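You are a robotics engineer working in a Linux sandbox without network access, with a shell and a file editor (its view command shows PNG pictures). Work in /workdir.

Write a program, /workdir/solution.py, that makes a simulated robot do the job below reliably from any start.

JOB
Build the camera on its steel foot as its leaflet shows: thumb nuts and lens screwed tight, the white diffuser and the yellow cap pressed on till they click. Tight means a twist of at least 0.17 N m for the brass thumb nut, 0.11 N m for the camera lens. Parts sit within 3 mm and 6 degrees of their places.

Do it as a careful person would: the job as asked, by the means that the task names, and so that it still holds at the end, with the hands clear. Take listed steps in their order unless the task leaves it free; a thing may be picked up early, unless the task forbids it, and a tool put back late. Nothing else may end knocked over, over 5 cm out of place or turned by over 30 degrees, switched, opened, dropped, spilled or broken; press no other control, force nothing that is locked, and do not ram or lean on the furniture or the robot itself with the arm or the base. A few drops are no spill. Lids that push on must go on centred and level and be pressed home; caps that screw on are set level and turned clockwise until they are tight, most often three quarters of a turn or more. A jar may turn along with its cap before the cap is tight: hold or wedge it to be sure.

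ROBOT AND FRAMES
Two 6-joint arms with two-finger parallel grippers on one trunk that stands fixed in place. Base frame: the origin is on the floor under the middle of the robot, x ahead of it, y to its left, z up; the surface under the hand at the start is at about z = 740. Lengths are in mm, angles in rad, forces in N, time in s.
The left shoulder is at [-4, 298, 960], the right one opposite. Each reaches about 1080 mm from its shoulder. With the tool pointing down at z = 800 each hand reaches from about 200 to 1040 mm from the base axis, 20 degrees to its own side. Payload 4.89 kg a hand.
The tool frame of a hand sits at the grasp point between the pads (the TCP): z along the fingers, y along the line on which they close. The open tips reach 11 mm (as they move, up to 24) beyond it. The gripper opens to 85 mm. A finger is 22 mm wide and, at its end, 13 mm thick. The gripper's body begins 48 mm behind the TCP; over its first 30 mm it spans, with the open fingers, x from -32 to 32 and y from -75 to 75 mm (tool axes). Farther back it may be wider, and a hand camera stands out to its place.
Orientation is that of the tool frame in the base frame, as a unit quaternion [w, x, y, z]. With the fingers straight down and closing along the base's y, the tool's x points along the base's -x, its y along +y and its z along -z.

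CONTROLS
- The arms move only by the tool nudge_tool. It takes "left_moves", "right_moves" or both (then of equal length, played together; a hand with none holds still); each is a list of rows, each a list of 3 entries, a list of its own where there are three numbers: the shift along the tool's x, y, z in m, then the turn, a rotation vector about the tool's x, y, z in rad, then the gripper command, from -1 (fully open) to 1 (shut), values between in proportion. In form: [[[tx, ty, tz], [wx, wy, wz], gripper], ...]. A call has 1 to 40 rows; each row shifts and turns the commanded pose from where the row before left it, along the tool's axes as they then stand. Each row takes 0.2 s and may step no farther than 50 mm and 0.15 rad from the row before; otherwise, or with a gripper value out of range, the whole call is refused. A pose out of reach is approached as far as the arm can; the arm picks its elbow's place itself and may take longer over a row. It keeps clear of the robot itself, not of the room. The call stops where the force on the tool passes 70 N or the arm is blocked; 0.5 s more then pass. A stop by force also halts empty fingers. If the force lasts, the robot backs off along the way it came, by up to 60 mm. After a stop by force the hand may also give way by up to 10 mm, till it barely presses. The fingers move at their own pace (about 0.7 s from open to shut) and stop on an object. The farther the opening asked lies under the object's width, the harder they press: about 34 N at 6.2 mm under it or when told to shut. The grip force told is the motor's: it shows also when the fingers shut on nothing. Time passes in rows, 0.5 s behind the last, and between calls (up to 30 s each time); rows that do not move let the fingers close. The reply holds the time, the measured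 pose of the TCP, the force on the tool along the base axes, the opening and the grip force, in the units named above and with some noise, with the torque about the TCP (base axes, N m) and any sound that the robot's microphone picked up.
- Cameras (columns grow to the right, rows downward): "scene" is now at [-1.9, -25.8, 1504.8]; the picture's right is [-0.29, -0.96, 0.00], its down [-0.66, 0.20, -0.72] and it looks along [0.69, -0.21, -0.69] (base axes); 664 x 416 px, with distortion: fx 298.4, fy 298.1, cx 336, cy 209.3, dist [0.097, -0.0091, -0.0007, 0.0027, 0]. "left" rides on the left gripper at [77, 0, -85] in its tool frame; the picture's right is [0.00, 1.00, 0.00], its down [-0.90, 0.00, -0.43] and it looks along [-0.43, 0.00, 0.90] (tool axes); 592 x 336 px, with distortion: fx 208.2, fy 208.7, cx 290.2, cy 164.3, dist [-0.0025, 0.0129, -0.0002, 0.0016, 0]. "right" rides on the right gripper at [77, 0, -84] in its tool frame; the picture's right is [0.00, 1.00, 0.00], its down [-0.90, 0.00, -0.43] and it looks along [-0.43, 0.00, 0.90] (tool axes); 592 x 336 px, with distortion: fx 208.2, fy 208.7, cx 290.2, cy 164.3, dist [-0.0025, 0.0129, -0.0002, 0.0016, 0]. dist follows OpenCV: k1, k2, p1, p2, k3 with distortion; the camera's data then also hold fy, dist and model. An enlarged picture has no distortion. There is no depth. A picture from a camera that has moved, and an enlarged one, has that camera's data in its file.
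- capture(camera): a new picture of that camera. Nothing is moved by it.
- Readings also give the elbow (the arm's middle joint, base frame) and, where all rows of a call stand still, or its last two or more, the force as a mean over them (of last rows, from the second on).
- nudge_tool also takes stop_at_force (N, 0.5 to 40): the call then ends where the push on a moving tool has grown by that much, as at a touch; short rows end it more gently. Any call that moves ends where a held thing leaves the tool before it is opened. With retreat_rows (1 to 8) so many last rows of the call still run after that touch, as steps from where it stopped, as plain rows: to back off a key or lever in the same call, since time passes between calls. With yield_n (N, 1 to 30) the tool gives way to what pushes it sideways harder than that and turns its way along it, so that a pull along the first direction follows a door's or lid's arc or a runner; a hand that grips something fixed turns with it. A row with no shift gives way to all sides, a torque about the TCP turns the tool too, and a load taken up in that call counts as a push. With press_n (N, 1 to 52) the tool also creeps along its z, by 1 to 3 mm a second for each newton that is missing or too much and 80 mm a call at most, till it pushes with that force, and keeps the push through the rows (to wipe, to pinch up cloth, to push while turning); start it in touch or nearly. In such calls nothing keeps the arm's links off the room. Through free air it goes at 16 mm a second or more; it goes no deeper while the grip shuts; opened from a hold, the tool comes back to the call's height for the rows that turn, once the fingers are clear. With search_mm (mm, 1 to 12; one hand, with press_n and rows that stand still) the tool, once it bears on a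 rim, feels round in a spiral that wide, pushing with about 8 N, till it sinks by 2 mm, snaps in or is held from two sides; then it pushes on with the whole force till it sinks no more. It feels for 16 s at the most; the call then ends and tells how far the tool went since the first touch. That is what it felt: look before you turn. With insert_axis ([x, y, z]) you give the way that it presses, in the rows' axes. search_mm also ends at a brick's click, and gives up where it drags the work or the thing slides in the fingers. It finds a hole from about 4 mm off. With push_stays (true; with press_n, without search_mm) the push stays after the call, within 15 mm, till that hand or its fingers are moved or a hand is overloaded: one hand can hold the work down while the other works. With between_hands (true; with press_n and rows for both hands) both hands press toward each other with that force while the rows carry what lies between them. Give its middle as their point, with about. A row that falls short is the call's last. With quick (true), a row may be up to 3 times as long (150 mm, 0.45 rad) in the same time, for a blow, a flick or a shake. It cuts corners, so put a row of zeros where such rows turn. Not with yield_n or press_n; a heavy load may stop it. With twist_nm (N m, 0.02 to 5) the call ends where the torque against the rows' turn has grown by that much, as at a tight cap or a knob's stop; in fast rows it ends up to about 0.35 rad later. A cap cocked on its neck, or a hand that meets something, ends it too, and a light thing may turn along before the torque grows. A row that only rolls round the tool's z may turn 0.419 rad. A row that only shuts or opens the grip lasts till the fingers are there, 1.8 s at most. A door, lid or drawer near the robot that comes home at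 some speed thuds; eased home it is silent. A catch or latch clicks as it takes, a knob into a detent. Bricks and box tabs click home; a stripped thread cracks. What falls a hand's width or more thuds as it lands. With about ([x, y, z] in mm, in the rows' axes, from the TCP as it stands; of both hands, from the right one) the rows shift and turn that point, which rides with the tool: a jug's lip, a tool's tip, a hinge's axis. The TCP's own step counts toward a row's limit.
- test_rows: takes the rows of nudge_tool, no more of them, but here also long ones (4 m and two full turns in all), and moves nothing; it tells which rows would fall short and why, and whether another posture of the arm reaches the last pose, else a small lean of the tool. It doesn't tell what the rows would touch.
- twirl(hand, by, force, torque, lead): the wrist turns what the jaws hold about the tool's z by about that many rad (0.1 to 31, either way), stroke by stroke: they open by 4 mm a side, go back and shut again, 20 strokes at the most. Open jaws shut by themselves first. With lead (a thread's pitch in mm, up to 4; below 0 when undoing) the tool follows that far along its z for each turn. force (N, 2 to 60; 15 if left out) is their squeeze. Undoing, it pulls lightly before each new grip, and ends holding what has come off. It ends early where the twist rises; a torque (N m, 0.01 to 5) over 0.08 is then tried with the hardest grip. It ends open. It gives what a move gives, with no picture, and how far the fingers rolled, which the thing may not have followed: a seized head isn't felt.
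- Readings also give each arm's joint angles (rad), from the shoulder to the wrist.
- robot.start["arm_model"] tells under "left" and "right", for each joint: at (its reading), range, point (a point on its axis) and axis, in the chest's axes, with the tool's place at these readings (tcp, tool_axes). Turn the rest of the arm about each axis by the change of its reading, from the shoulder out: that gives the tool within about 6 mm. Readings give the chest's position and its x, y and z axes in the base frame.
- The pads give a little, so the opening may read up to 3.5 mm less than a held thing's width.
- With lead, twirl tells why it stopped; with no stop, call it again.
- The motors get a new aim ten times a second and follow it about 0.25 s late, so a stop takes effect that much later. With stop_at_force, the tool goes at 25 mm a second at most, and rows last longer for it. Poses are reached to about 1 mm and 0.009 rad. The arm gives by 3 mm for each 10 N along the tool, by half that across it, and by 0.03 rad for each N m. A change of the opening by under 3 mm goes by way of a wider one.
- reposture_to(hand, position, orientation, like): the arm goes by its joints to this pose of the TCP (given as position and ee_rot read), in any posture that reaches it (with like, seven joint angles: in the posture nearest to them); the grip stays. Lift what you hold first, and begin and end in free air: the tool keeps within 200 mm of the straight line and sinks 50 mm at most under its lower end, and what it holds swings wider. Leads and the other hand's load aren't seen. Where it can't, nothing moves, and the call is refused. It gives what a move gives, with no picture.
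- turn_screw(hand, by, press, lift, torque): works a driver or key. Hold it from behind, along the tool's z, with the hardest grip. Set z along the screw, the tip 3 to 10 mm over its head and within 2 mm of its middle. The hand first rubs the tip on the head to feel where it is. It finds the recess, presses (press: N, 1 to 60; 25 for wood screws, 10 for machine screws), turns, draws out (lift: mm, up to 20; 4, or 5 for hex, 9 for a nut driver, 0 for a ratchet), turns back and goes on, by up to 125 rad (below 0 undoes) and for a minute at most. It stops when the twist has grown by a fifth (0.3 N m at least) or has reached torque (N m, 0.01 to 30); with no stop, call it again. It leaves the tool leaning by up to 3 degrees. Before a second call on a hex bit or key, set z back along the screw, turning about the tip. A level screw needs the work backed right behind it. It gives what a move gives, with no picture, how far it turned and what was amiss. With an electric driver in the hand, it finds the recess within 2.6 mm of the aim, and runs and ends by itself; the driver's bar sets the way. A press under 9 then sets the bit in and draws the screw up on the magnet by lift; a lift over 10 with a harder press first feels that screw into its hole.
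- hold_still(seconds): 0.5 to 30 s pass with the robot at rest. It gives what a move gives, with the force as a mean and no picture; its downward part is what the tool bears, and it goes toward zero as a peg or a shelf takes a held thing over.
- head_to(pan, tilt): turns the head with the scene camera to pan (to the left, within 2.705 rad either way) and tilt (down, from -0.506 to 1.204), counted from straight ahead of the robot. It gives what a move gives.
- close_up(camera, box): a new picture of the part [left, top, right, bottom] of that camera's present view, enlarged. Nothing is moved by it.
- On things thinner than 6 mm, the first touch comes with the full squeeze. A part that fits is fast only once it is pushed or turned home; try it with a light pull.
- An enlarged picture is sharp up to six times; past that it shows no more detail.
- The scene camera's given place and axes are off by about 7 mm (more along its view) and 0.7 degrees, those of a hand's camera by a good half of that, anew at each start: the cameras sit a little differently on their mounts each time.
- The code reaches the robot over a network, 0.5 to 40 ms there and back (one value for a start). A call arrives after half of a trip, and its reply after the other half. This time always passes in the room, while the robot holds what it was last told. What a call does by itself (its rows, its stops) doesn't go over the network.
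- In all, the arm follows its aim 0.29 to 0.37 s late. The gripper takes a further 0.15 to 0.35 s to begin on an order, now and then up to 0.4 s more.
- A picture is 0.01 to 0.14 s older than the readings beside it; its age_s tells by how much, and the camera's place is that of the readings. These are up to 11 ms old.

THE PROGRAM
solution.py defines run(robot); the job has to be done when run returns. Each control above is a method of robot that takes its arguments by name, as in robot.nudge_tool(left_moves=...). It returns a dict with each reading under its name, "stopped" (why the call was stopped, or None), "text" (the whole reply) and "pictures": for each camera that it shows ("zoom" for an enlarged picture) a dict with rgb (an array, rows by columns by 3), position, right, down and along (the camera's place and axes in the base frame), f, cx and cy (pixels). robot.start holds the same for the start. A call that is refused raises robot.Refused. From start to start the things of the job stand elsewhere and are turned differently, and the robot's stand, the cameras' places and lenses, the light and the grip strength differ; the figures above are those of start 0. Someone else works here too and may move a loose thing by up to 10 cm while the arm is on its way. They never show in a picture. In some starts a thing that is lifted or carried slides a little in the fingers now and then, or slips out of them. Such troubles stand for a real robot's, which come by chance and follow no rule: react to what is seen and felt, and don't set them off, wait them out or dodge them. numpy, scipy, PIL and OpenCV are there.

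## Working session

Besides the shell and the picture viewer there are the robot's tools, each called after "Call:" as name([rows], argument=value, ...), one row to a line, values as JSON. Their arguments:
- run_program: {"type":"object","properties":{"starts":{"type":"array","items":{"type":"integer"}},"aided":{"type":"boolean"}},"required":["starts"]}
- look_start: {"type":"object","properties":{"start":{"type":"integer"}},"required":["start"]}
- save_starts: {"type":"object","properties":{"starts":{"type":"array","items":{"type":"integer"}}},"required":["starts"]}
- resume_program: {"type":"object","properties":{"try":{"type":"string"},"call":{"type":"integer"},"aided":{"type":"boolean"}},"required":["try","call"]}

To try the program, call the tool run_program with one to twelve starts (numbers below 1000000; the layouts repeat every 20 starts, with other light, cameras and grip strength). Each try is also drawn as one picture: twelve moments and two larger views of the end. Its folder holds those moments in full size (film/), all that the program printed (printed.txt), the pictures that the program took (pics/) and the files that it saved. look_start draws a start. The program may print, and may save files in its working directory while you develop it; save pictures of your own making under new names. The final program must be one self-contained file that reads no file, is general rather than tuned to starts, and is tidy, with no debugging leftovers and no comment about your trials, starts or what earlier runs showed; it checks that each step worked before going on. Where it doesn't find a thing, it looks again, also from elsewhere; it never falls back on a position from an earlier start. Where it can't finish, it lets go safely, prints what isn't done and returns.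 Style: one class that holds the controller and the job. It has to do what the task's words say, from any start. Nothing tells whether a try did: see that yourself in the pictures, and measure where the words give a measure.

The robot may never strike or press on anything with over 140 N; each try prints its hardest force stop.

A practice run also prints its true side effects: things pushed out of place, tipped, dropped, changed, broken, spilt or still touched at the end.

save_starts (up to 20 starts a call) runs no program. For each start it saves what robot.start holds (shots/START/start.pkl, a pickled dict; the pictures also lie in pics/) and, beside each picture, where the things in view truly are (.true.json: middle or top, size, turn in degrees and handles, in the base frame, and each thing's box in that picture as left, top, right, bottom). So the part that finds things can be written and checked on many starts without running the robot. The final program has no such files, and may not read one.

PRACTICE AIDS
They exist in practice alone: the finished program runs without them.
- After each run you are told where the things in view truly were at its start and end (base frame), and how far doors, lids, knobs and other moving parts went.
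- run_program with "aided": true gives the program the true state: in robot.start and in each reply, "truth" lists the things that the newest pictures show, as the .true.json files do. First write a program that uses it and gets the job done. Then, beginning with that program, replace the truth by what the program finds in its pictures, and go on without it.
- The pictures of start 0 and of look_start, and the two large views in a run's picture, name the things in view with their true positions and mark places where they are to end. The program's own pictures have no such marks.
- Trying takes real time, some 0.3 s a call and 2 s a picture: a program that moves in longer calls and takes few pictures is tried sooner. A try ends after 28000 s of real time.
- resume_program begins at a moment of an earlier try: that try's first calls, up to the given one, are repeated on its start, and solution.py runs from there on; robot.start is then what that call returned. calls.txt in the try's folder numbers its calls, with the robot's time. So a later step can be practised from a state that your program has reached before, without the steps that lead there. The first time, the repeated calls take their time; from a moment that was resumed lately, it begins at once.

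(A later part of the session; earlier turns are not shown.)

View /workdir/tmp/m.png

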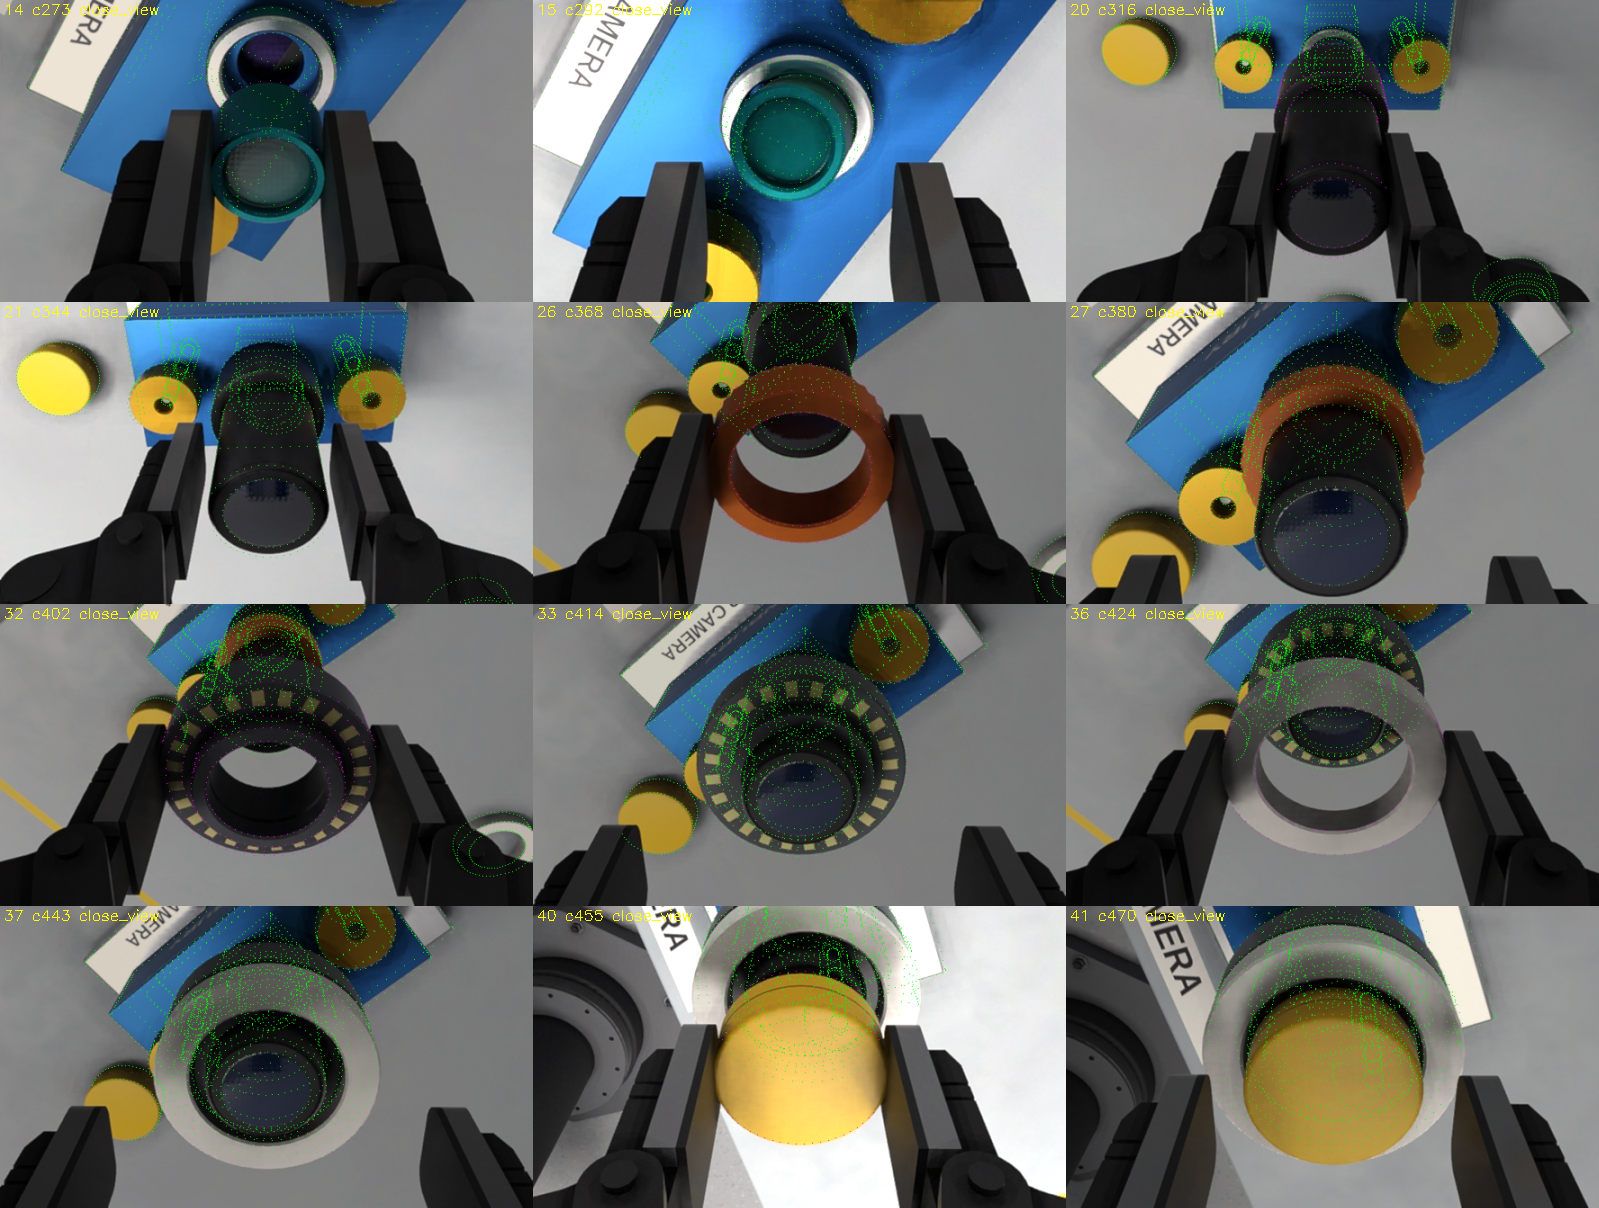

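```bash
cd /workdir && wc -l src/*.py dev/*.py && cat src/a_model.py
```

```text
  684 src/a_model.py
  382 src/b_control.py
  296 src/c_job.py
   55 dev/base0.py
   18 dev/e1.py
   31 dev/e2.py
   52 dev/e3.py
   80 dev/hook.py
   15 dev/r_job.py
    8 dev/r_scan.py
    9 dev/r_survey.py
   30 dev/vis0.py
   19 dev/x1.py
    7 dev/xh.py
 1686 total
"""Builds the inspection camera on its steel foot, step by step as its leaflet shows.

Lengths are in mm and angles in rad. A pose is a 4 x 4 matrix in the base frame. A stance
is (x, y, z, heading, lean): the tool points down, with its camera behind the heading, and
then leans about the line on which its fingers close.
"""
from itertools import chain, compress
from types import SimpleNamespace as Record

import cv2
import numpy as np
from scipy.ndimage import gaussian_filter1d, maximum_filter
from scipy.spatial.transform import Rotation

TABLE = 740.0
STUD = 37.0
PITCH = 0.8
FULL_OPENING = 85.0
HOVER = 80.0
LEANS = (0.0, -0.15, -0.3, -0.45, -0.6, -0.75)
CAMERA_PLACE = np.array([76.8, 0.0, -84.8])
CAMERA_AXES = np.array([[0.0, -0.9027, -0.4303], [1.0, 0.0, 0.0], [0.0, -0.4303, 0.9027]])

# The kit's bay, measured from the table's edge at the yellow tape: u to the back, v to the left.
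BAY_U, BAY_V = (-15.0, 420.0), (-75.0, 495.0)
WALL_V, LEAFLET_U, LEAFLET_SLOPE = 497.0, 415.0, 0.42


def tube(r, z0, z1, bore=0.0, x=0.0, tinted=True):
    return Record(r=r, half=None, bore=bore, z0=z0, z1=z1, x=x, y=0.0, tinted=tinted)


def box(length, width, z0, z1, x=0.0, y=0.0, tinted=True):
    half = np.array([length, width]) / 2
    return Record(r=float(np.hypot(*half)), half=half, bore=0.0, z0=z0, z1=z1, x=x, y=y,
                  tinted=tinted)


def kind(name, tint, solids, width, tip, count=1, marks=(), grips=()):
    """A part: its solids, its marked circles (r, z, x), and how the fingers take it.

    They close on `width`, with their tips `tip` over its underside. `grips` lists the
    tool's headings against the part's long axis; a round part has none.
    """
    return Record(name=name, tint=tint, solids=solids, width=width, tip=tip, count=count,
                  marks=marks, grips=grips, height=max(s.z1 for s in solids),
                  radius=max(s.r for s in solids))


def stud_holes(z):
    return [(3.0, z, -STUD), (3.0, z, STUD)]


ENDWAYS, SQUARE = (0.0, np.pi), (0.0, np.pi / 2, np.pi, -np.pi / 2)
FOOT = kind('steel foot', None, [box(129.8, 89.4, 0, 13.6)]
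            + [s for x in (-STUD, STUD) for s in (tube(4.5, 14, 16.8, x=x), tube(2.5, 17, 65.3, x=x))],
            74 + 5, 30, grips=(np.pi / 2, -np.pi / 2))
PROCESSOR = kind('processor board', 'red', [box(88, 44, 0, 1.6), box(24, 24, 1.6, 14.6, tinted=False)],
                 24, 4.5, marks=stud_holes(1.6), grips=SQUARE)
SPACER = kind('spacer', 'brass', [tube(6, 0, 18, bore=3.3)], 12, 5, count=2)
SENSOR = kind('sensor board', 'green', [box(88, 44, 0, 1.6), box(24, 24, 1.6, 12.8, tinted=False)],
              24, 4, marks=stud_holes(1.6), grips=SQUARE)
HOUSING = kind('housing', 'blue', [box(102, 56, 0, 43.1), tube(14, 43, 48.6, bore=10.6, tinted=False)],
               56, 20, marks=stud_holes(43), grips=ENDWAYS)
NUT = kind('thumb nut', 'brass', [tube(12.25, 3.5, 14, bore=3.2), tube(7, 0, 3.5)], 24.5, 6.5, count=2)
FILTER = kind('colour filter', 'teal', [tube(10, 0, 15.2)], 20, 8.5, marks=[(8.1, 15.2, 0)])
LENS = kind('lens', 'dark', [tube(19, 0, 24), tube(15, 24, 65)], 30, 42, marks=[(11.1, 65.2, 0)])
FOCUS = kind('focus ring', 'orange', [tube(21, 0, 12, bore=15.5)], 42, 2.5)
LIGHT = kind('light ring', 'dotted', [tube(29, 0, 15, bore=19.4, tinted=False), tube(26.7, 15, 15.3, bore=22.5),
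                                      tube(19.5, 0, 20, bore=15.6, tinted=False)], 58, 3)
DIFFUSER = kind('diffuser', 'white', [tube(29, 0, 9, bore=20)], 58, 2)
CAP = kind('dust cap', 'yellow', [tube(18.5, 0, 13)], 37, 6)
KINDS = (FOOT, PROCESSOR, SPACER, SENSOR, HOUSING, NUT, FILTER, LENS, FOCUS, LIGHT, DIFFUSER, CAP)


def step(part, entry, seat, on, x=0.0, torque=0.0, click=False):
    """A step of the leaflet: a part goes down on another, which it meets at the height `entry`."""
    return Record(part=part, entry=entry, seat=seat, on=on, x=x, torque=torque, click=click)


STEPS = [step(PROCESSOR, 66, 17, FOOT), step(SPACER, 66, 18.6, FOOT, -STUD), step(SPACER, 66, 18.6, FOOT, STUD),
         step(SENSOR, 66, 36.6, FOOT), step(HOUSING, 26, 14, FOOT),
         step(NUT, 66, 57, FOOT, -STUD, torque=0.17), step(NUT, 66, 57, FOOT, STUD, torque=0.17),
         step(FILTER, 63, 56, HOUSING), step(LENS, 63, 58, HOUSING, torque=0.11),
         step(FOCUS, 123, 82, LENS), step(LIGHT, 123, 94, LENS),
         step(DIFFUSER, 114, 109, LIGHT, click=True), step(CAP, 123, 112, LENS, click=True)]
# Beside the bay: a wiring panel, its leads, and a window sill. UNSEEN fills it till it is surveyed.
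FURNITURE = [box(300, 600, 0, 135, x=418, y=-390), box(300, 600, 0, 15, x=150, y=-385),
             box(900, 110, 280, 380, x=-560, y=WALL_V)]
UNSEEN = box(450, 600, 0, 80, x=205, y=210)
HUES = {'red': (0, 8), 'orange': (19, 7), 'brass': (41, 9), 'yellow': (46, 9),
        'green': (136, 14), 'teal': (182, 11), 'blue': (214, 11)}


# ---------------------------------------------------------------- geometry

def pose_at(position=(0, 0, 0), turn=(0, 0, 0)):
    pose = np.eye(4)
    pose[:3, :3] = Rotation.from_rotvec(turn).as_matrix()
    pose[:3, 3] = position
    return pose


def apply(pose, points):
    return points @ pose[:3, :3].T + pose[:3, 3]


def unapply(pose, points):
    return (points - pose[:3, 3]) @ pose[:3, :3]


def between(a, b):
    """Pose b as seen from pose a."""
    return np.linalg.solve(a, b)


def turn_of(pose):
    return Rotation.from_matrix(pose[:3, :3]).as_rotvec()


def yaw_of(pose):
    return float(np.arctan2(pose[1, 0], pose[0, 0]))


def tilt_of(pose):
    return float(np.arccos(np.clip(pose[2, 2], -1, 1)))


def upright(pose):
    return pose_at(pose[:3, 3], [0, 0, yaw_of(pose)])


def wrap(angle):
    return (angle + np.pi) % (2 * np.pi) - np.pi


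def stance_axes(stances):
    heading, lean = stances[..., 3], stances[..., 4]
    ahead = np.stack([np.cos(heading), np.sin(heading), 0 * heading], -1)
    side = np.stack([-np.sin(heading), np.cos(heading), 0 * heading], -1)
    along = ahead * np.sin(lean)[..., None] - np.cos(lean)[..., None] * [0, 0, 1]
    return np.stack([np.cross(side, along), side, along], -1)


def stance_pose(stance):
    pose = pose_at(stance[:3])
    pose[:3, :3] = stance_axes(np.asarray(stance, float))
    return pose


def stance_of(pose):
    heading = np.arctan2(-pose[0, 1], pose[1, 1])
    lean = np.arctan2(pose[:2, 2] @ [np.cos(heading), np.sin(heading)], -pose[2, 2])
    return np.r_[pose[:3, 3], heading, lean]


def stances_along(corners, step, turn):
    """Stances along straight legs, with a pause at each corner."""
    path = [corners[0]]
    for a, b in zip(corners, corners[1:]):
        count = np.ceil(max(np.linalg.norm((b - a)[:3]) / step, np.linalg.norm((b - a)[3:]) / turn))
        if np.linalg.norm((b - a) * [1, 1, 1, 100, 100]) > 1e-6:
            path += list(np.linspace(a, b, int(count) + 1)[0 if len(path) > 1 else 1:])
    return np.array(path if len(path) > 1 else corners[:2])


def tip_depth(opening):
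    """How far the fingertips reach beyond the TCP: they advance as the fingers close."""
    return np.sqrt(57.0 ** 2 - ((opening - 12) / 2) ** 2) - 32.9


def wide_for(part):
    """The opening with which the fingers go down round a part."""
    return min(FULL_OPENING, part.width + 14)


def gripper_solids(opening):
    """What hides things from the hand's own camera, in the tool frame."""
    tip, solids = tip_depth(opening), [box(64, 80, -100, -46)]
    for side in (-1, 1):
        solids += [box(24, 15.5, tip - 39, tip + 0.8, y=side * (opening / 2 + 7)),
                   box(32, 38, tip - 62, tip - 37, y=side * (opening / 2 + 13)),
                   box(34, 26, -90, -30, y=side * 62)]
    return solids


def gripper_balls(opening):
    """Balls (x, y, z, r) in the tool frame that fill the hand and its camera."""
    tip = tip_depth(opening)
    balls = [(0, 0, -z, 40) for z in (88, 120, 155, 190)]
    balls += [(82, 0, -97, 23), (55, 0, -115, 16), (-38, 0, -100, 22)]
    for side in (-1, 1):
        balls += [(x, side * (opening / 2 + 6.5), tip - z, 7.5) for x in (-5, 5) for z in (7, 17, 27)]
        balls += [(0, side * (opening / 2 + 15), tip - 47, 17)]
        balls += [(0, side * 60, -z, 16) for z in (46, 65, 83)]
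    return np.array(balls, float)


def gap_to(solid, points):
    """Signed distance of points from a solid (its bore counts as filled)."""
    x, y, z = points[..., 0] - solid.x, points[..., 1] - solid.y, points[..., 2]
    if solid.half is None:
        gaps = [np.hypot(x, y) - solid.r]
    else:
        gaps = [abs(x) - solid.half[0], abs(y) - solid.half[1]]
    gaps = np.array(gaps + [np.maximum(solid.z0 - z, z - solid.z1)])
    return np.linalg.norm(np.maximum(gaps, 0), axis=0) + np.minimum(gaps.max(0), 0)


def rim(solid, z, radius=None):
    """Points round a solid at the height z."""
    if solid.half is None or radius:
        angle = np.linspace(0, 2 * np.pi, 32, endpoint=False)
        flat = (radius or solid.r) * np.c_[np.cos(angle), np.sin(angle)]
    else:
        flat = solid.half * [(1, 1), (-1, 1), (-1, -1), (1, -1)]
    return np.c_[flat + [solid.x, solid.y], np.full(len(flat), z)]


def hull_points(solids):
    return np.vstack([rim(s, z) for s in solids for z in (s.z0, s.z1)])


def skin_of(part):
    """Points spread over a part's rims."""
    points = []
    for solid in part.solids:
        for z in (solid.z0, solid.z1):
            ring = rim(solid, z)
            points += [ring[::3]] if solid.half is None else list(np.linspace(ring, np.roll(ring, 1, 0), 9)[1:])
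    return np.vstack(points)


def edges_of(part, eye):
    """Points, directions and weights of a part's edges, for an eye in the part's frame."""
    found = []

    def circle(r, z, x, weight):
        angle = np.linspace(0, 2 * np.pi, int(np.clip(3.5 * r, 18, 64)), endpoint=False)
        cos, sin = np.cos(angle), np.sin(angle)
        found.append(np.c_[x + r * cos, r * sin, z + 0 * cos, -sin, cos, 0 * cos, weight + 0 * cos])

    def line(a, b, weight):
        length = np.linalg.norm(b - a)
        if length > 4:
            share = np.linspace(1.5 / length, 1 - 1.5 / length, int(np.clip(length / 2, 4, 28)))
            found.append(np.c_[a + np.outer(share, b - a),
                               np.tile(np.r_[(b - a) / length, weight], (len(share), 1))])

    for s in part.solids:
        low = 0.5 if s.z0 == 0 else 0.3
        if s.half is None:
            circle(s.r - 0.1, s.z1 - 0.1, s.x, 1)
            if s.z1 - s.z0 > 1:
                circle(s.r - 0.1, s.z0 + 0.3, s.x, low)
            if s.bore:
                circle(s.bore, s.z1 - 0.1, s.x, 1)
            towards = np.arctan2(eye[1], eye[0] - s.x)
            spread = np.arccos(min(1.0, s.r / np.hypot(eye[1], eye[0] - s.x)))
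            for angle in (towards - spread, towards + spread):
                x, y = s.x + s.r * np.cos(angle), s.r * np.sin(angle)
                line(np.array([x, y, s.z0]), np.array([x, y, s.z1]), 1)
        else:
            weight = 1 if s.tinted else 0.3
            top, bottom = rim(s, s.z1 - 0.1), rim(s, s.z0 + 0.2)
            for i in range(4):
                line(top[i - 1], top[i], weight)
                line(bottom[i - 1], bottom[i], low * weight)
                line(bottom[i], top[i], 0.7 * weight)
    for r, z, x in part.marks:
        circle(r, z, x, 1)
    found = np.vstack(found)
    return found[:, :3], found[:, 3:6], found[:, 6]


def hidden(points, eye, bodies):
    """Which points the bodies (solids, pose, margin) hide from the eye."""
    rays = eye - points
    lengths = np.linalg.norm(rays, axis=1, keepdims=True)
    steps = np.r_[np.arange(0, 8, 0.8), np.arange(8, min(170, lengths.min() - 15), 1.6)]
    marched = points[:, None] + (rays / lengths)[:, None] * steps[:, None]
    result = np.zeros(len(points), bool)
    for solids, pose, margin in bodies:
        x, y, z = np.moveaxis(unapply(pose, marched), -1, 0)
        for s in solids:
            inside = (z > s.z0 - margin) & (z < s.z1 + margin)
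            if s.half is None:
                square = (x - s.x) ** 2 + y ** 2
                inside &= square < (s.r + margin) ** 2
                if s.bore:
                    inside &= square > (s.bore - margin) ** 2
            else:
                inside &= (abs(x - s.x) < s.half[0] + margin) & (abs(y - s.y) < s.half[1] + margin)
            result |= inside.any(1)
    return result


# ---------------------------------------------------------------- pictures

def make_view(picture):
    """A picture without distortion and colour cast, with its camera's pose."""
    rgb, f, cx, cy = picture['rgb'], picture['f'], picture['cx'], picture['cy']
    if picture.get('dist') is not None:
        ideal = np.array([[f, 0, cx], [0, f, cy], [0, 0, 1]])
        real = np.array([[f, 0, cx], [0, picture['fy'], cy], [0, 0, 1]])
        rgb = cv2.undistort(rgb, real, np.array(picture['dist'], float), None, ideal)
    rgb = rgb.astype(np.float32)
    some = rgb[::4, ::4].reshape(-1, 3)
    grey = some[(np.ptp(some, axis=1) < 0.25 * some.max(1)) & (some.max(1) > 45)]
    if len(grey) > 300:
        rgb /= np.median(grey / grey.mean(1, keepdims=True), axis=0)
    pose = pose_at(picture['position'])
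    pose[:3, :3] = Rotation.from_matrix(
        np.array([picture['right'], picture['down'], picture['along']]).T).as_matrix()
    red, green, blue = np.moveaxis(np.sqrt(rgb + 4), -1, 0)
    tones = np.dstack([(red + green + blue) / 3, red - green, (red + green) / 2 - blue])
    return Record(rgb=rgb, tones=tones, pose=pose, told=pose, f=f, centre=np.array([cx, cy]),
                  size=np.array(rgb.shape[1::-1]), hand=[], tints={})


def project(view, points):
    local = unapply(view.pose, points)
    return view.f * local[..., :2] / np.maximum(local[..., 2:], 1.0) + view.centre


def on_level(view, pixel, z):
    """Where the ray through a pixel meets the level z."""
    ray = view.pose[:3, :3] @ np.r_[(np.asarray(pixel) - view.centre) / view.f, 1]
    return view.pose[:3, 3] + ray * (z - view.pose[2, 3]) / min(ray[2], -0.02)


def sample(image, pixels):
    return cv2.remap(image, pixels.astype(np.float32), None, cv2.INTER_LINEAR)


def in_picture(view, pixels, border=3):
    return ((pixels > border) & (pixels < view.size - 1 - border)).all(-1)


def ramp(values, low, high):
    return np.clip((values - low) / (high - low), 0, 1)


def disc(radius):
    return cv2.getStructuringElement(cv2.MORPH_ELLIPSE, (2 * max(1, round(radius)) + 1,) * 2)


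def pixels_per_mm(view):
    """The scale of the table in the middle of a picture."""
    return view.f / unapply(view.pose, on_level(view, view.size / 2, TABLE))[2]


def tint_map(view, tint):
    """How well each pixel (0 to 1) agrees with a colour."""
    if tint not in view.tints:
< truncated lines 372-429 >
...e_stencil(view, tint, known, part, pose, reach):
    """The best agreement of a part's image with a colour map near a pose, and its shift."""
    pixels = project(view, apply(pose, hull_points(part.solids)))
    per_mm = view.f / max(unapply(view.pose, pose[:3, 3])[2], 50)
    scale = min(1.0, 26 / (part.radius * per_mm))
    band = 1 + max(2, round(min(0.35 * part.radius + 1, 6) * per_mm * scale))
    slack = int(reach * per_mm * scale) + 1
    corner = pixels.min(0) - (band + 1) / scale
    width, height = np.minimum(np.ptp(pixels, axis=0) * scale, 200).astype(int) + 2 * band + 3
    drawn = stencil(view, part, pose, corner, scale, (height, width))
    inner, outer = drawn == 1, (cv2.dilate(drawn, disc(band)) > 0) & (cv2.dilate(drawn, disc(1)) == 0)
    warp = np.c_[np.eye(2) * scale, slack - corner * scale]
    size = (width + 2 * slack, height + 2 * slack)
    tint, known = cv2.warpAffine(tint, warp, size), cv2.warpAffine(known, warp, size)

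    def total(image, mask):
        return cv2.matchTemplate(image, mask.astype(np.float32), cv2.TM_CCORR)

    within = total(tint * (0.45 + 0.55 * known), inner) / (inner.sum() + 1)
    around = total(tint * known, outer) / np.maximum(total(known, outer), 0.5 * outer.sum() + 1)
    _, best, _, place = cv2.minMaxLoc(within - around)
    return best, (np.array(place) - slack) / scale


def edge_terms(view, part, pose, reach, seen):
    """How far the picture's edges lie from a part's, with the slopes for part and camera."""
    points, directions, weights = edges_of(part, unapply(pose, view.pose[:3, 3]))
    world = apply(pose, points)
    pixels = project(view, world)
    keep = seen & in_picture(view, pixels)
    if not keep.any():
        return None
    points, world, pixels, weights = points[keep], world[keep], pixels[keep], weights[keep]
    along = project(view, world + 0.1 * directions[keep] @ pose[:3, :3].T) - pixels
    along /= np.linalg.norm(along, axis=1, keepdims=True) + 1e-9
    across = along[:, ::-1] * [-1, 1]
    local = unapply(view.pose, world)
    per_pixel = local[:, 2] / view.f
    span = max(1.5, reach / per_pixel.mean())
    offsets = np.arange(-np.ceil(span) - 2, np.ceil(span) + 2.1, 0.5)
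    lines = pixels[:, None] + offsets[:, None] * across[:, None]
    profiles = sum(sample(view.tones, lines + k * along[:, None]) for k in (-2, -1, 0, 1, 2)) / 5
    steep = np.linalg.norm(gaussian_filter1d(profiles, 1.5, axis=1, order=1), axis=2)
    peaks = (steep[:, 1:-1] >= steep[:, :-2]) & (steep[:, 1:-1] >= steep[:, 2:])
    worth = peaks * np.sqrt(steep[:, 1:-1]) * np.exp(-0.7 * (offsets[1:-1] / span) ** 2)
    best, row = worth.argmax(1) + 1, np.arange(len(points))
    before, peak, after = (steep[row, best + k] for k in (-1, 0, 1))
    found = offsets[best] + 0.25 * np.clip(
        (before - after) / np.minimum(before - 2 * peak + after, -1e-6), -1, 1)
    pull = np.c_[across, -(across * local[:, :2]).sum(1) / local[:, 2]]
    own = pull @ view.pose[:3, :3].T @ pose[:3, :3]
    return Record(off=found * per_pixel, weight=weights, grain=per_pixel.mean(),
                  clear=ramp(peak, 0.025, 0.1) * (worth.max(1) > 0),
                  part=np.c_[own, np.cross(points, own)], camera=-np.c_[pull, np.cross(local, pull)])


def edges_seen(view, part, pose, others=()):
    eye = view.pose[:3, 3]
    points = apply(pose, edges_of(part, unapply(pose, eye))[0])
    return ~hidden(points, eye, [(part.solids, pose, -0.4)] + view.hand + list(others))


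def trust(terms, reach):
    """Weights that let stray edges count for little."""
    scale = max(0.3 * reach, 0.4 * terms.grain)
    return terms.weight * terms.clear / (1 + (terms.off / scale) ** 2) / (0.25 + terms.grain ** 2)


def support(terms):
    """The share of a part's visible edges that the picture bears out."""
    near = abs(terms.off) < 0.3 + 0.6 * terms.grain
    return float((terms.weight * terms.clear * near).sum() / max(terms.weight.sum(), 15))


def fit_edges(views, part, pose, spread, reach=2.5, others=()):
    """Refines a pose on the pictures' edges; `spread` is its leeway along and about its axes."""
    stiffness = 1 / np.maximum(spread, 1e-5) ** 2
    moved, seen, all_terms = np.zeros(6), None, []
    for index, near in enumerate(np.geomspace(reach, min(reach, 0.6), 8)):
        if index in (0, 4):
            seen = [edges_seen(view, part, pose, others) for view in views]
        all_terms = [edge_terms(view, part, pose, near, s) for view, s in zip(views, seen)]
        all_terms = [terms for terms in all_terms if terms]
        matrix, vector = np.diag(stiffness), -stiffness * moved
        for terms in all_terms:
            weighted = terms.part.T * trust(terms, near)
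            matrix, vector = matrix + weighted @ terms.part, vector + weighted @ terms.off
        step = np.linalg.solve(matrix, vector)
        moved += step
        pose = pose @ pose_at(step[:3], step[3:])
    return pose, float(np.mean([support(terms) for terms in all_terms] or [0]))


def snap(view, part, pose, reach, others=()):
    """Shifts a part across its axis to where its edges meet the most of the picture's."""
    points, directions, weights = edges_of(part, unapply(pose, view.pose[:3, 3]))
    seen = edges_seen(view, part, pose, others)
    if not seen.any():
        return pose
    points, directions, weights = points[seen], directions[seen], weights[seen]
    along = project(view, apply(pose, points + 0.1 * directions)) - project(view, apply(pose, points))
    along /= np.linalg.norm(along, axis=1, keepdims=True) + 1e-9
    steps = np.linspace(-reach, reach, 25)
    shifts = np.stack(np.meshgrid(steps, steps, [0]), -1).reshape(-1, 1, 3)
    pixels = project(view, apply(pose, points + shifts))
    grain = reach / 12 * view.f / np.linalg.norm(pose[:3, 3] - view.pose[:3, 3])
    tones = cv2.GaussianBlur(view.tones, (0, 0), max(0.6, 0.5 * grain))
    dx, dy = (sample(cv2.Sobel(tones, cv2.CV_32F, *order) / 8, pixels) for order in ((1, 0), (0, 1)))
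    cos, sin = along[:, :1], along[:, 1:]
    steep = np.linalg.norm(dy * cos - dx * sin, axis=2) - 1.5 * np.linalg.norm(dx * cos + dy * sin, axis=2)
    worth = np.sqrt(np.clip(steep, 0, 0.8)) @ weights * (1 - 0.08 * (shifts ** 2).sum((1, 2)) / reach ** 2)
    return pose @ pose_at(shifts[worth.argmax(), 0])


def lying_spread(part, shift=20.0):
    """The leeway of a part that stands on the table."""
    return np.array([shift, shift, 0, 0, 0, shift / 40 if part.grips else 0])


def level_grid(frame, us, vs, z):
    u, v = np.meshgrid(us, vs, indexing='ij')
    return apply(frame, np.dstack([u, v, np.full(u.shape, z)]))


def from_above(view, image, grid):
    """An image redrawn on a level grid of points."""
    ahead = unapply(view.pose, grid)[..., 2] > 20
    return sample(image, np.where(ahead[..., None], np.clip(project(view, grid), -9, 3000), -9))


def find_tape(views):
    """The bay's frame: where the leftmost yellow tape meets the table's edge, x along the tape."""
    grid = level_grid(np.eye(4), np.arange(200, 1250, 2.0), np.arange(-800, 800, 2.0), TABLE)
    points, lines = [], []
    for view in views:
        light, warm, yellow = np.moveaxis(from_above(view, view.tones, grid), -1, 0)
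        yellow = np.maximum(yellow - abs(warm - 0.2 * yellow), 0) / (light + 2)
        thin = (cv2.morphologyEx(yellow, cv2.MORPH_TOPHAT, disc(5)) > 0.09).astype(np.uint8)
        thin = cv2.morphologyEx(thin, cv2.MORPH_OPEN, np.ones((2, 2), np.uint8))
        points.append(grid[thin > 0][:, :2])
        found = cv2.HoughLinesP(thin, 1, np.pi / 360, 50, minLineLength=60, maxLineGap=6)
        for c0, r0, c1, r1 in [] if found is None else found[:, 0]:
            a, b = sorted([grid[r0, c0, :2], grid[r1, c1, :2]], key=np.linalg.norm)
            lines.append((a, (b - a) / np.linalg.norm(b - a), np.linalg.norm(b - a)))
    if not lines:
        return None
    way = max(lines, key=lambda line: line[2])[1]
    left = np.array([-way[1], way[0]])
    start, way, _ = max((line for line in lines if line[1] @ way > 0.99),
                        key=lambda line: line[0] @ left + 0.1 * line[2])
    points = np.vstack(points)
    for width in (14, 10, 8):
        near = points[abs((points - start) @ [-way[1], way[0]]) < width]
        line = cv2.fitLine(near.astype(np.float32), cv2.DIST_HUBER, 3, 0.01, 0.001).ravel()
        start, way = line[2:].astype(float), line[:2] * np.sign(line[:2] @ way)
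    along = np.sort((near - start) @ way)
    front = along[np.argmax(along[12:] - along[:-12] < 12)]
    frame = pose_at([*(start + front * way), TABLE], [0, 0, np.arctan2(way[1], way[0])])
    return frame @ pose_at([front_edge(views, frame), 0, 0])


def front_edge(views, frame):
    """How far the table's edge lies from the first piece of tape that is in sight."""
    us, steps = np.arange(-160.0, 12.0), []
    grid = level_grid(frame, us, np.arange(-250.0, 460.0, 5), 0)
    for view in views:
        tone = from_above(view, view.tones[..., 0], grid)
        seen = cv2.erode(from_above(view, hand_mask(view), grid), np.ones((13, 1))) > 0.99
        step = abs(gaussian_filter1d(tone, 2, axis=0, order=1))
        steps.append([np.median(row[ok]) if ok.sum() > 25 else 0 for row, ok in zip(step, seen)])
    steps = np.max(steps, axis=0)
    peaks = np.flatnonzero((steps == maximum_filter(steps, 9)) & (steps > max(0.03, 0.3 * steps.max())))
    return us[peaks[-1]] if len(peaks) else -7.0


def in_bay(bay, point, margin=0.0):
    u, v, _ = unapply(bay, point)
    return (BAY_U[0] - margin < u < BAY_U[1] + margin) and (BAY_V[0] - margin < v < BAY_V[1] + margin)


def hand_mask(view):
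    """0 where the hand or its load fills the picture, else 1."""
    mask = np.ones(view.rgb.shape[:2], np.uint8)
    for solids, pose, _ in view.hand:
        for solid in solids:
            paint(mask, project(view, apply(pose, hull_points([solid]))), 0)
    return mask.astype(np.float32)


def colour_maps(view, part, bay):
    """Where a view shows a part's colour, and where that tells something."""
    known = hand_mask(view)
    tint = tint_map(view, part.tint) * known
    if part.tint in ('brass', 'yellow'):
        tape = apply(bay, hull_points([box(620, 17, 0, 0, x=305)]))
        tape = np.vstack([np.linspace(tape[i - 1], tape[i], 40) for i in range(4)])
        tape = tape[unapply(view.pose, tape)[:, 2] > 40]
        if len(tape):
            known = known * paint(np.ones(known.shape, np.uint8), project(view, tape), 0)
    return tint, known


def colour_patches(view, part, bay):
    """Where a patch of a part's colour and shape lies on the table, as a list of (score, pose)."""
    tint, known = colour_maps(view, part, bay)
    size = part.radius * pixels_per_mm(view)
    shrink = min(1.0, 8 / size)
    small = cv2.resize(tint * (0.4 + 0.6 * known), None, fx=shrink, fy=shrink, interpolation=cv2.INTER_AREA)
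    near, wide = (cv2.GaussianBlur(small, (0, 0), share * size * shrink) for share in (0.7, 1.5))
    blurred = near - 0.8 * wide
    peaks = np.argwhere((blurred == maximum_filter(blurred, 7)) & (blurred > 0.03))
    places = [on_level(view, (peak[::-1] + 0.5) / shrink, TABLE + part.height / 2)
              for peak in sorted(peaks, key=lambda peak: -blurred[tuple(peak)])]
    yaws = np.arange(0, np.pi, np.pi / 15) if part.grips else [0.0]
    found = [max((match_stencil(view, tint, known, part, pose_at([*place[:2], TABLE], [0, 0, yaw]))
                  for yaw in yaws), key=lambda result: result[0])
             for place in [place for place in places if in_bay(bay, place, 15)][:4 if part.grips else 24]]
    return [(score, pose) for score, pose in found if score > 0.3 and in_bay(bay, pose[:3, 3], 5)]


def search_part(view, part, bay):
    """Where both colour and edges show a part standing on the table, as a list of (score, pose)."""
    found = []
    for _, pose in colour_patches(view, part, bay):
        pose, reach = (pose, 5.0) if part.grips else (snap(view, part, pose, 4.5), 1.2)
        pose, edges = fit_edges([view], part, pose, lying_spread(part), reach)
        found.append((edges * slide_stencil(view, *colour_maps(view, part, bay), part, pose, 0)[0], pose))
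    return sorted(found, key=lambda result: -result[0])


def match_stencil(view, tint, known, part, pose):
    """Slides a part over its level to where it agrees best with a colour map."""
    for reach in (0.9 * part.radius, 3):
        score, shift = slide_stencil(view, tint, known, part, pose, reach)
        middle = pose[:3, 3] + [0, 0, part.height / 2]
        pose = pose.copy()
        pose[:2, 3] = on_level(view, project(view, middle) + shift, middle[2])[:2]
    return score, pose


def search_foot(view, bay, others):
    """Where the foot may lie, by the straight edges of its plate, as a list of (score, pose)."""
    step, plate = 1.5, FOOT.solids[0]
    us, vs = np.arange(BAY_U[0] - 20, BAY_U[1], step), np.arange(BAY_V[0], BAY_V[1], step)
    grid = level_grid(bay, us, vs, plate.z1)
    known = hand_mask(view).astype(np.uint8)
    for solids, pose, _ in others:
        paint(known, project(view, apply(pose, hull_points(solids))), 0)
    known = cv2.erode(from_above(view, known.astype(np.float32), grid), np.ones((7, 7))) > 0.99
    tone = from_above(view, cv2.GaussianBlur(view.tones[..., 0], (0, 0), 0.8), grid)
    slopes = np.dstack([cv2.Sobel(tone, cv2.CV_32F, 0, 1), cv2.Sobel(tone, cv2.CV_32F, 1, 0)]) / 8
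    middle, (long, short) = np.array(tone.shape[::-1]) / 2, np.round(plate.half / step).astype(int)
    size, found = int(2 * np.hypot(*middle)), []
    for yaw in np.arange(0, np.pi / 2, np.pi / 60):
        axes = np.array([[np.cos(yaw), np.sin(yaw)], [-np.sin(yaw), np.cos(yaw)]])
        warp = np.c_[axes[::-1, ::-1], size / 2 - axes[::-1, ::-1] @ middle]
        parts = abs(slopes @ axes.T.astype(np.float32))
        edges = [cv2.warpAffine(ramp(parts[..., i] - 2 * parts[..., 1 - i], 0.02, 0.12) * known,
                                warp, (size, size)) for i in (0, 1)]
        edges = [cv2.dilate(edges[0], np.ones((3, 1))), cv2.dilate(edges[1], np.ones((1, 3)))]
        for turn, (a, b) in enumerate([(long, short), (short, long)]):
            ends, sides = cv2.blur(edges[0], (2 * b, 1)), cv2.blur(edges[1], (1, 2 * a))
            ends, sides = np.sqrt(abs(ends)), np.sqrt(abs(sides))
            total = np.roll(ends, a, 0) + np.roll(ends, -a, 0) + np.roll(sides, b, 1) + np.roll(sides, -b, 1)
            _, best, _, place = cv2.minMaxLoc(total)
            column, row = cv2.invertAffineTransform(warp) @ [*place, 1]
            found.append((best, bay @ pose_at([us[0] + row * step, vs[0] + column * step, 0],
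                                              [0, 0, yaw + turn * np.pi / 2])))
    found = [fit_edges([view], FOOT, pose, lying_spread(FOOT), 3.5, others)[::-1]
             for _, pose in sorted(found, key=lambda result: -result[0])[:3]]
    return sorted((result for result in found if in_bay(bay, result[1][:3, 3], -40)),
                  key=lambda result: -result[0])
```

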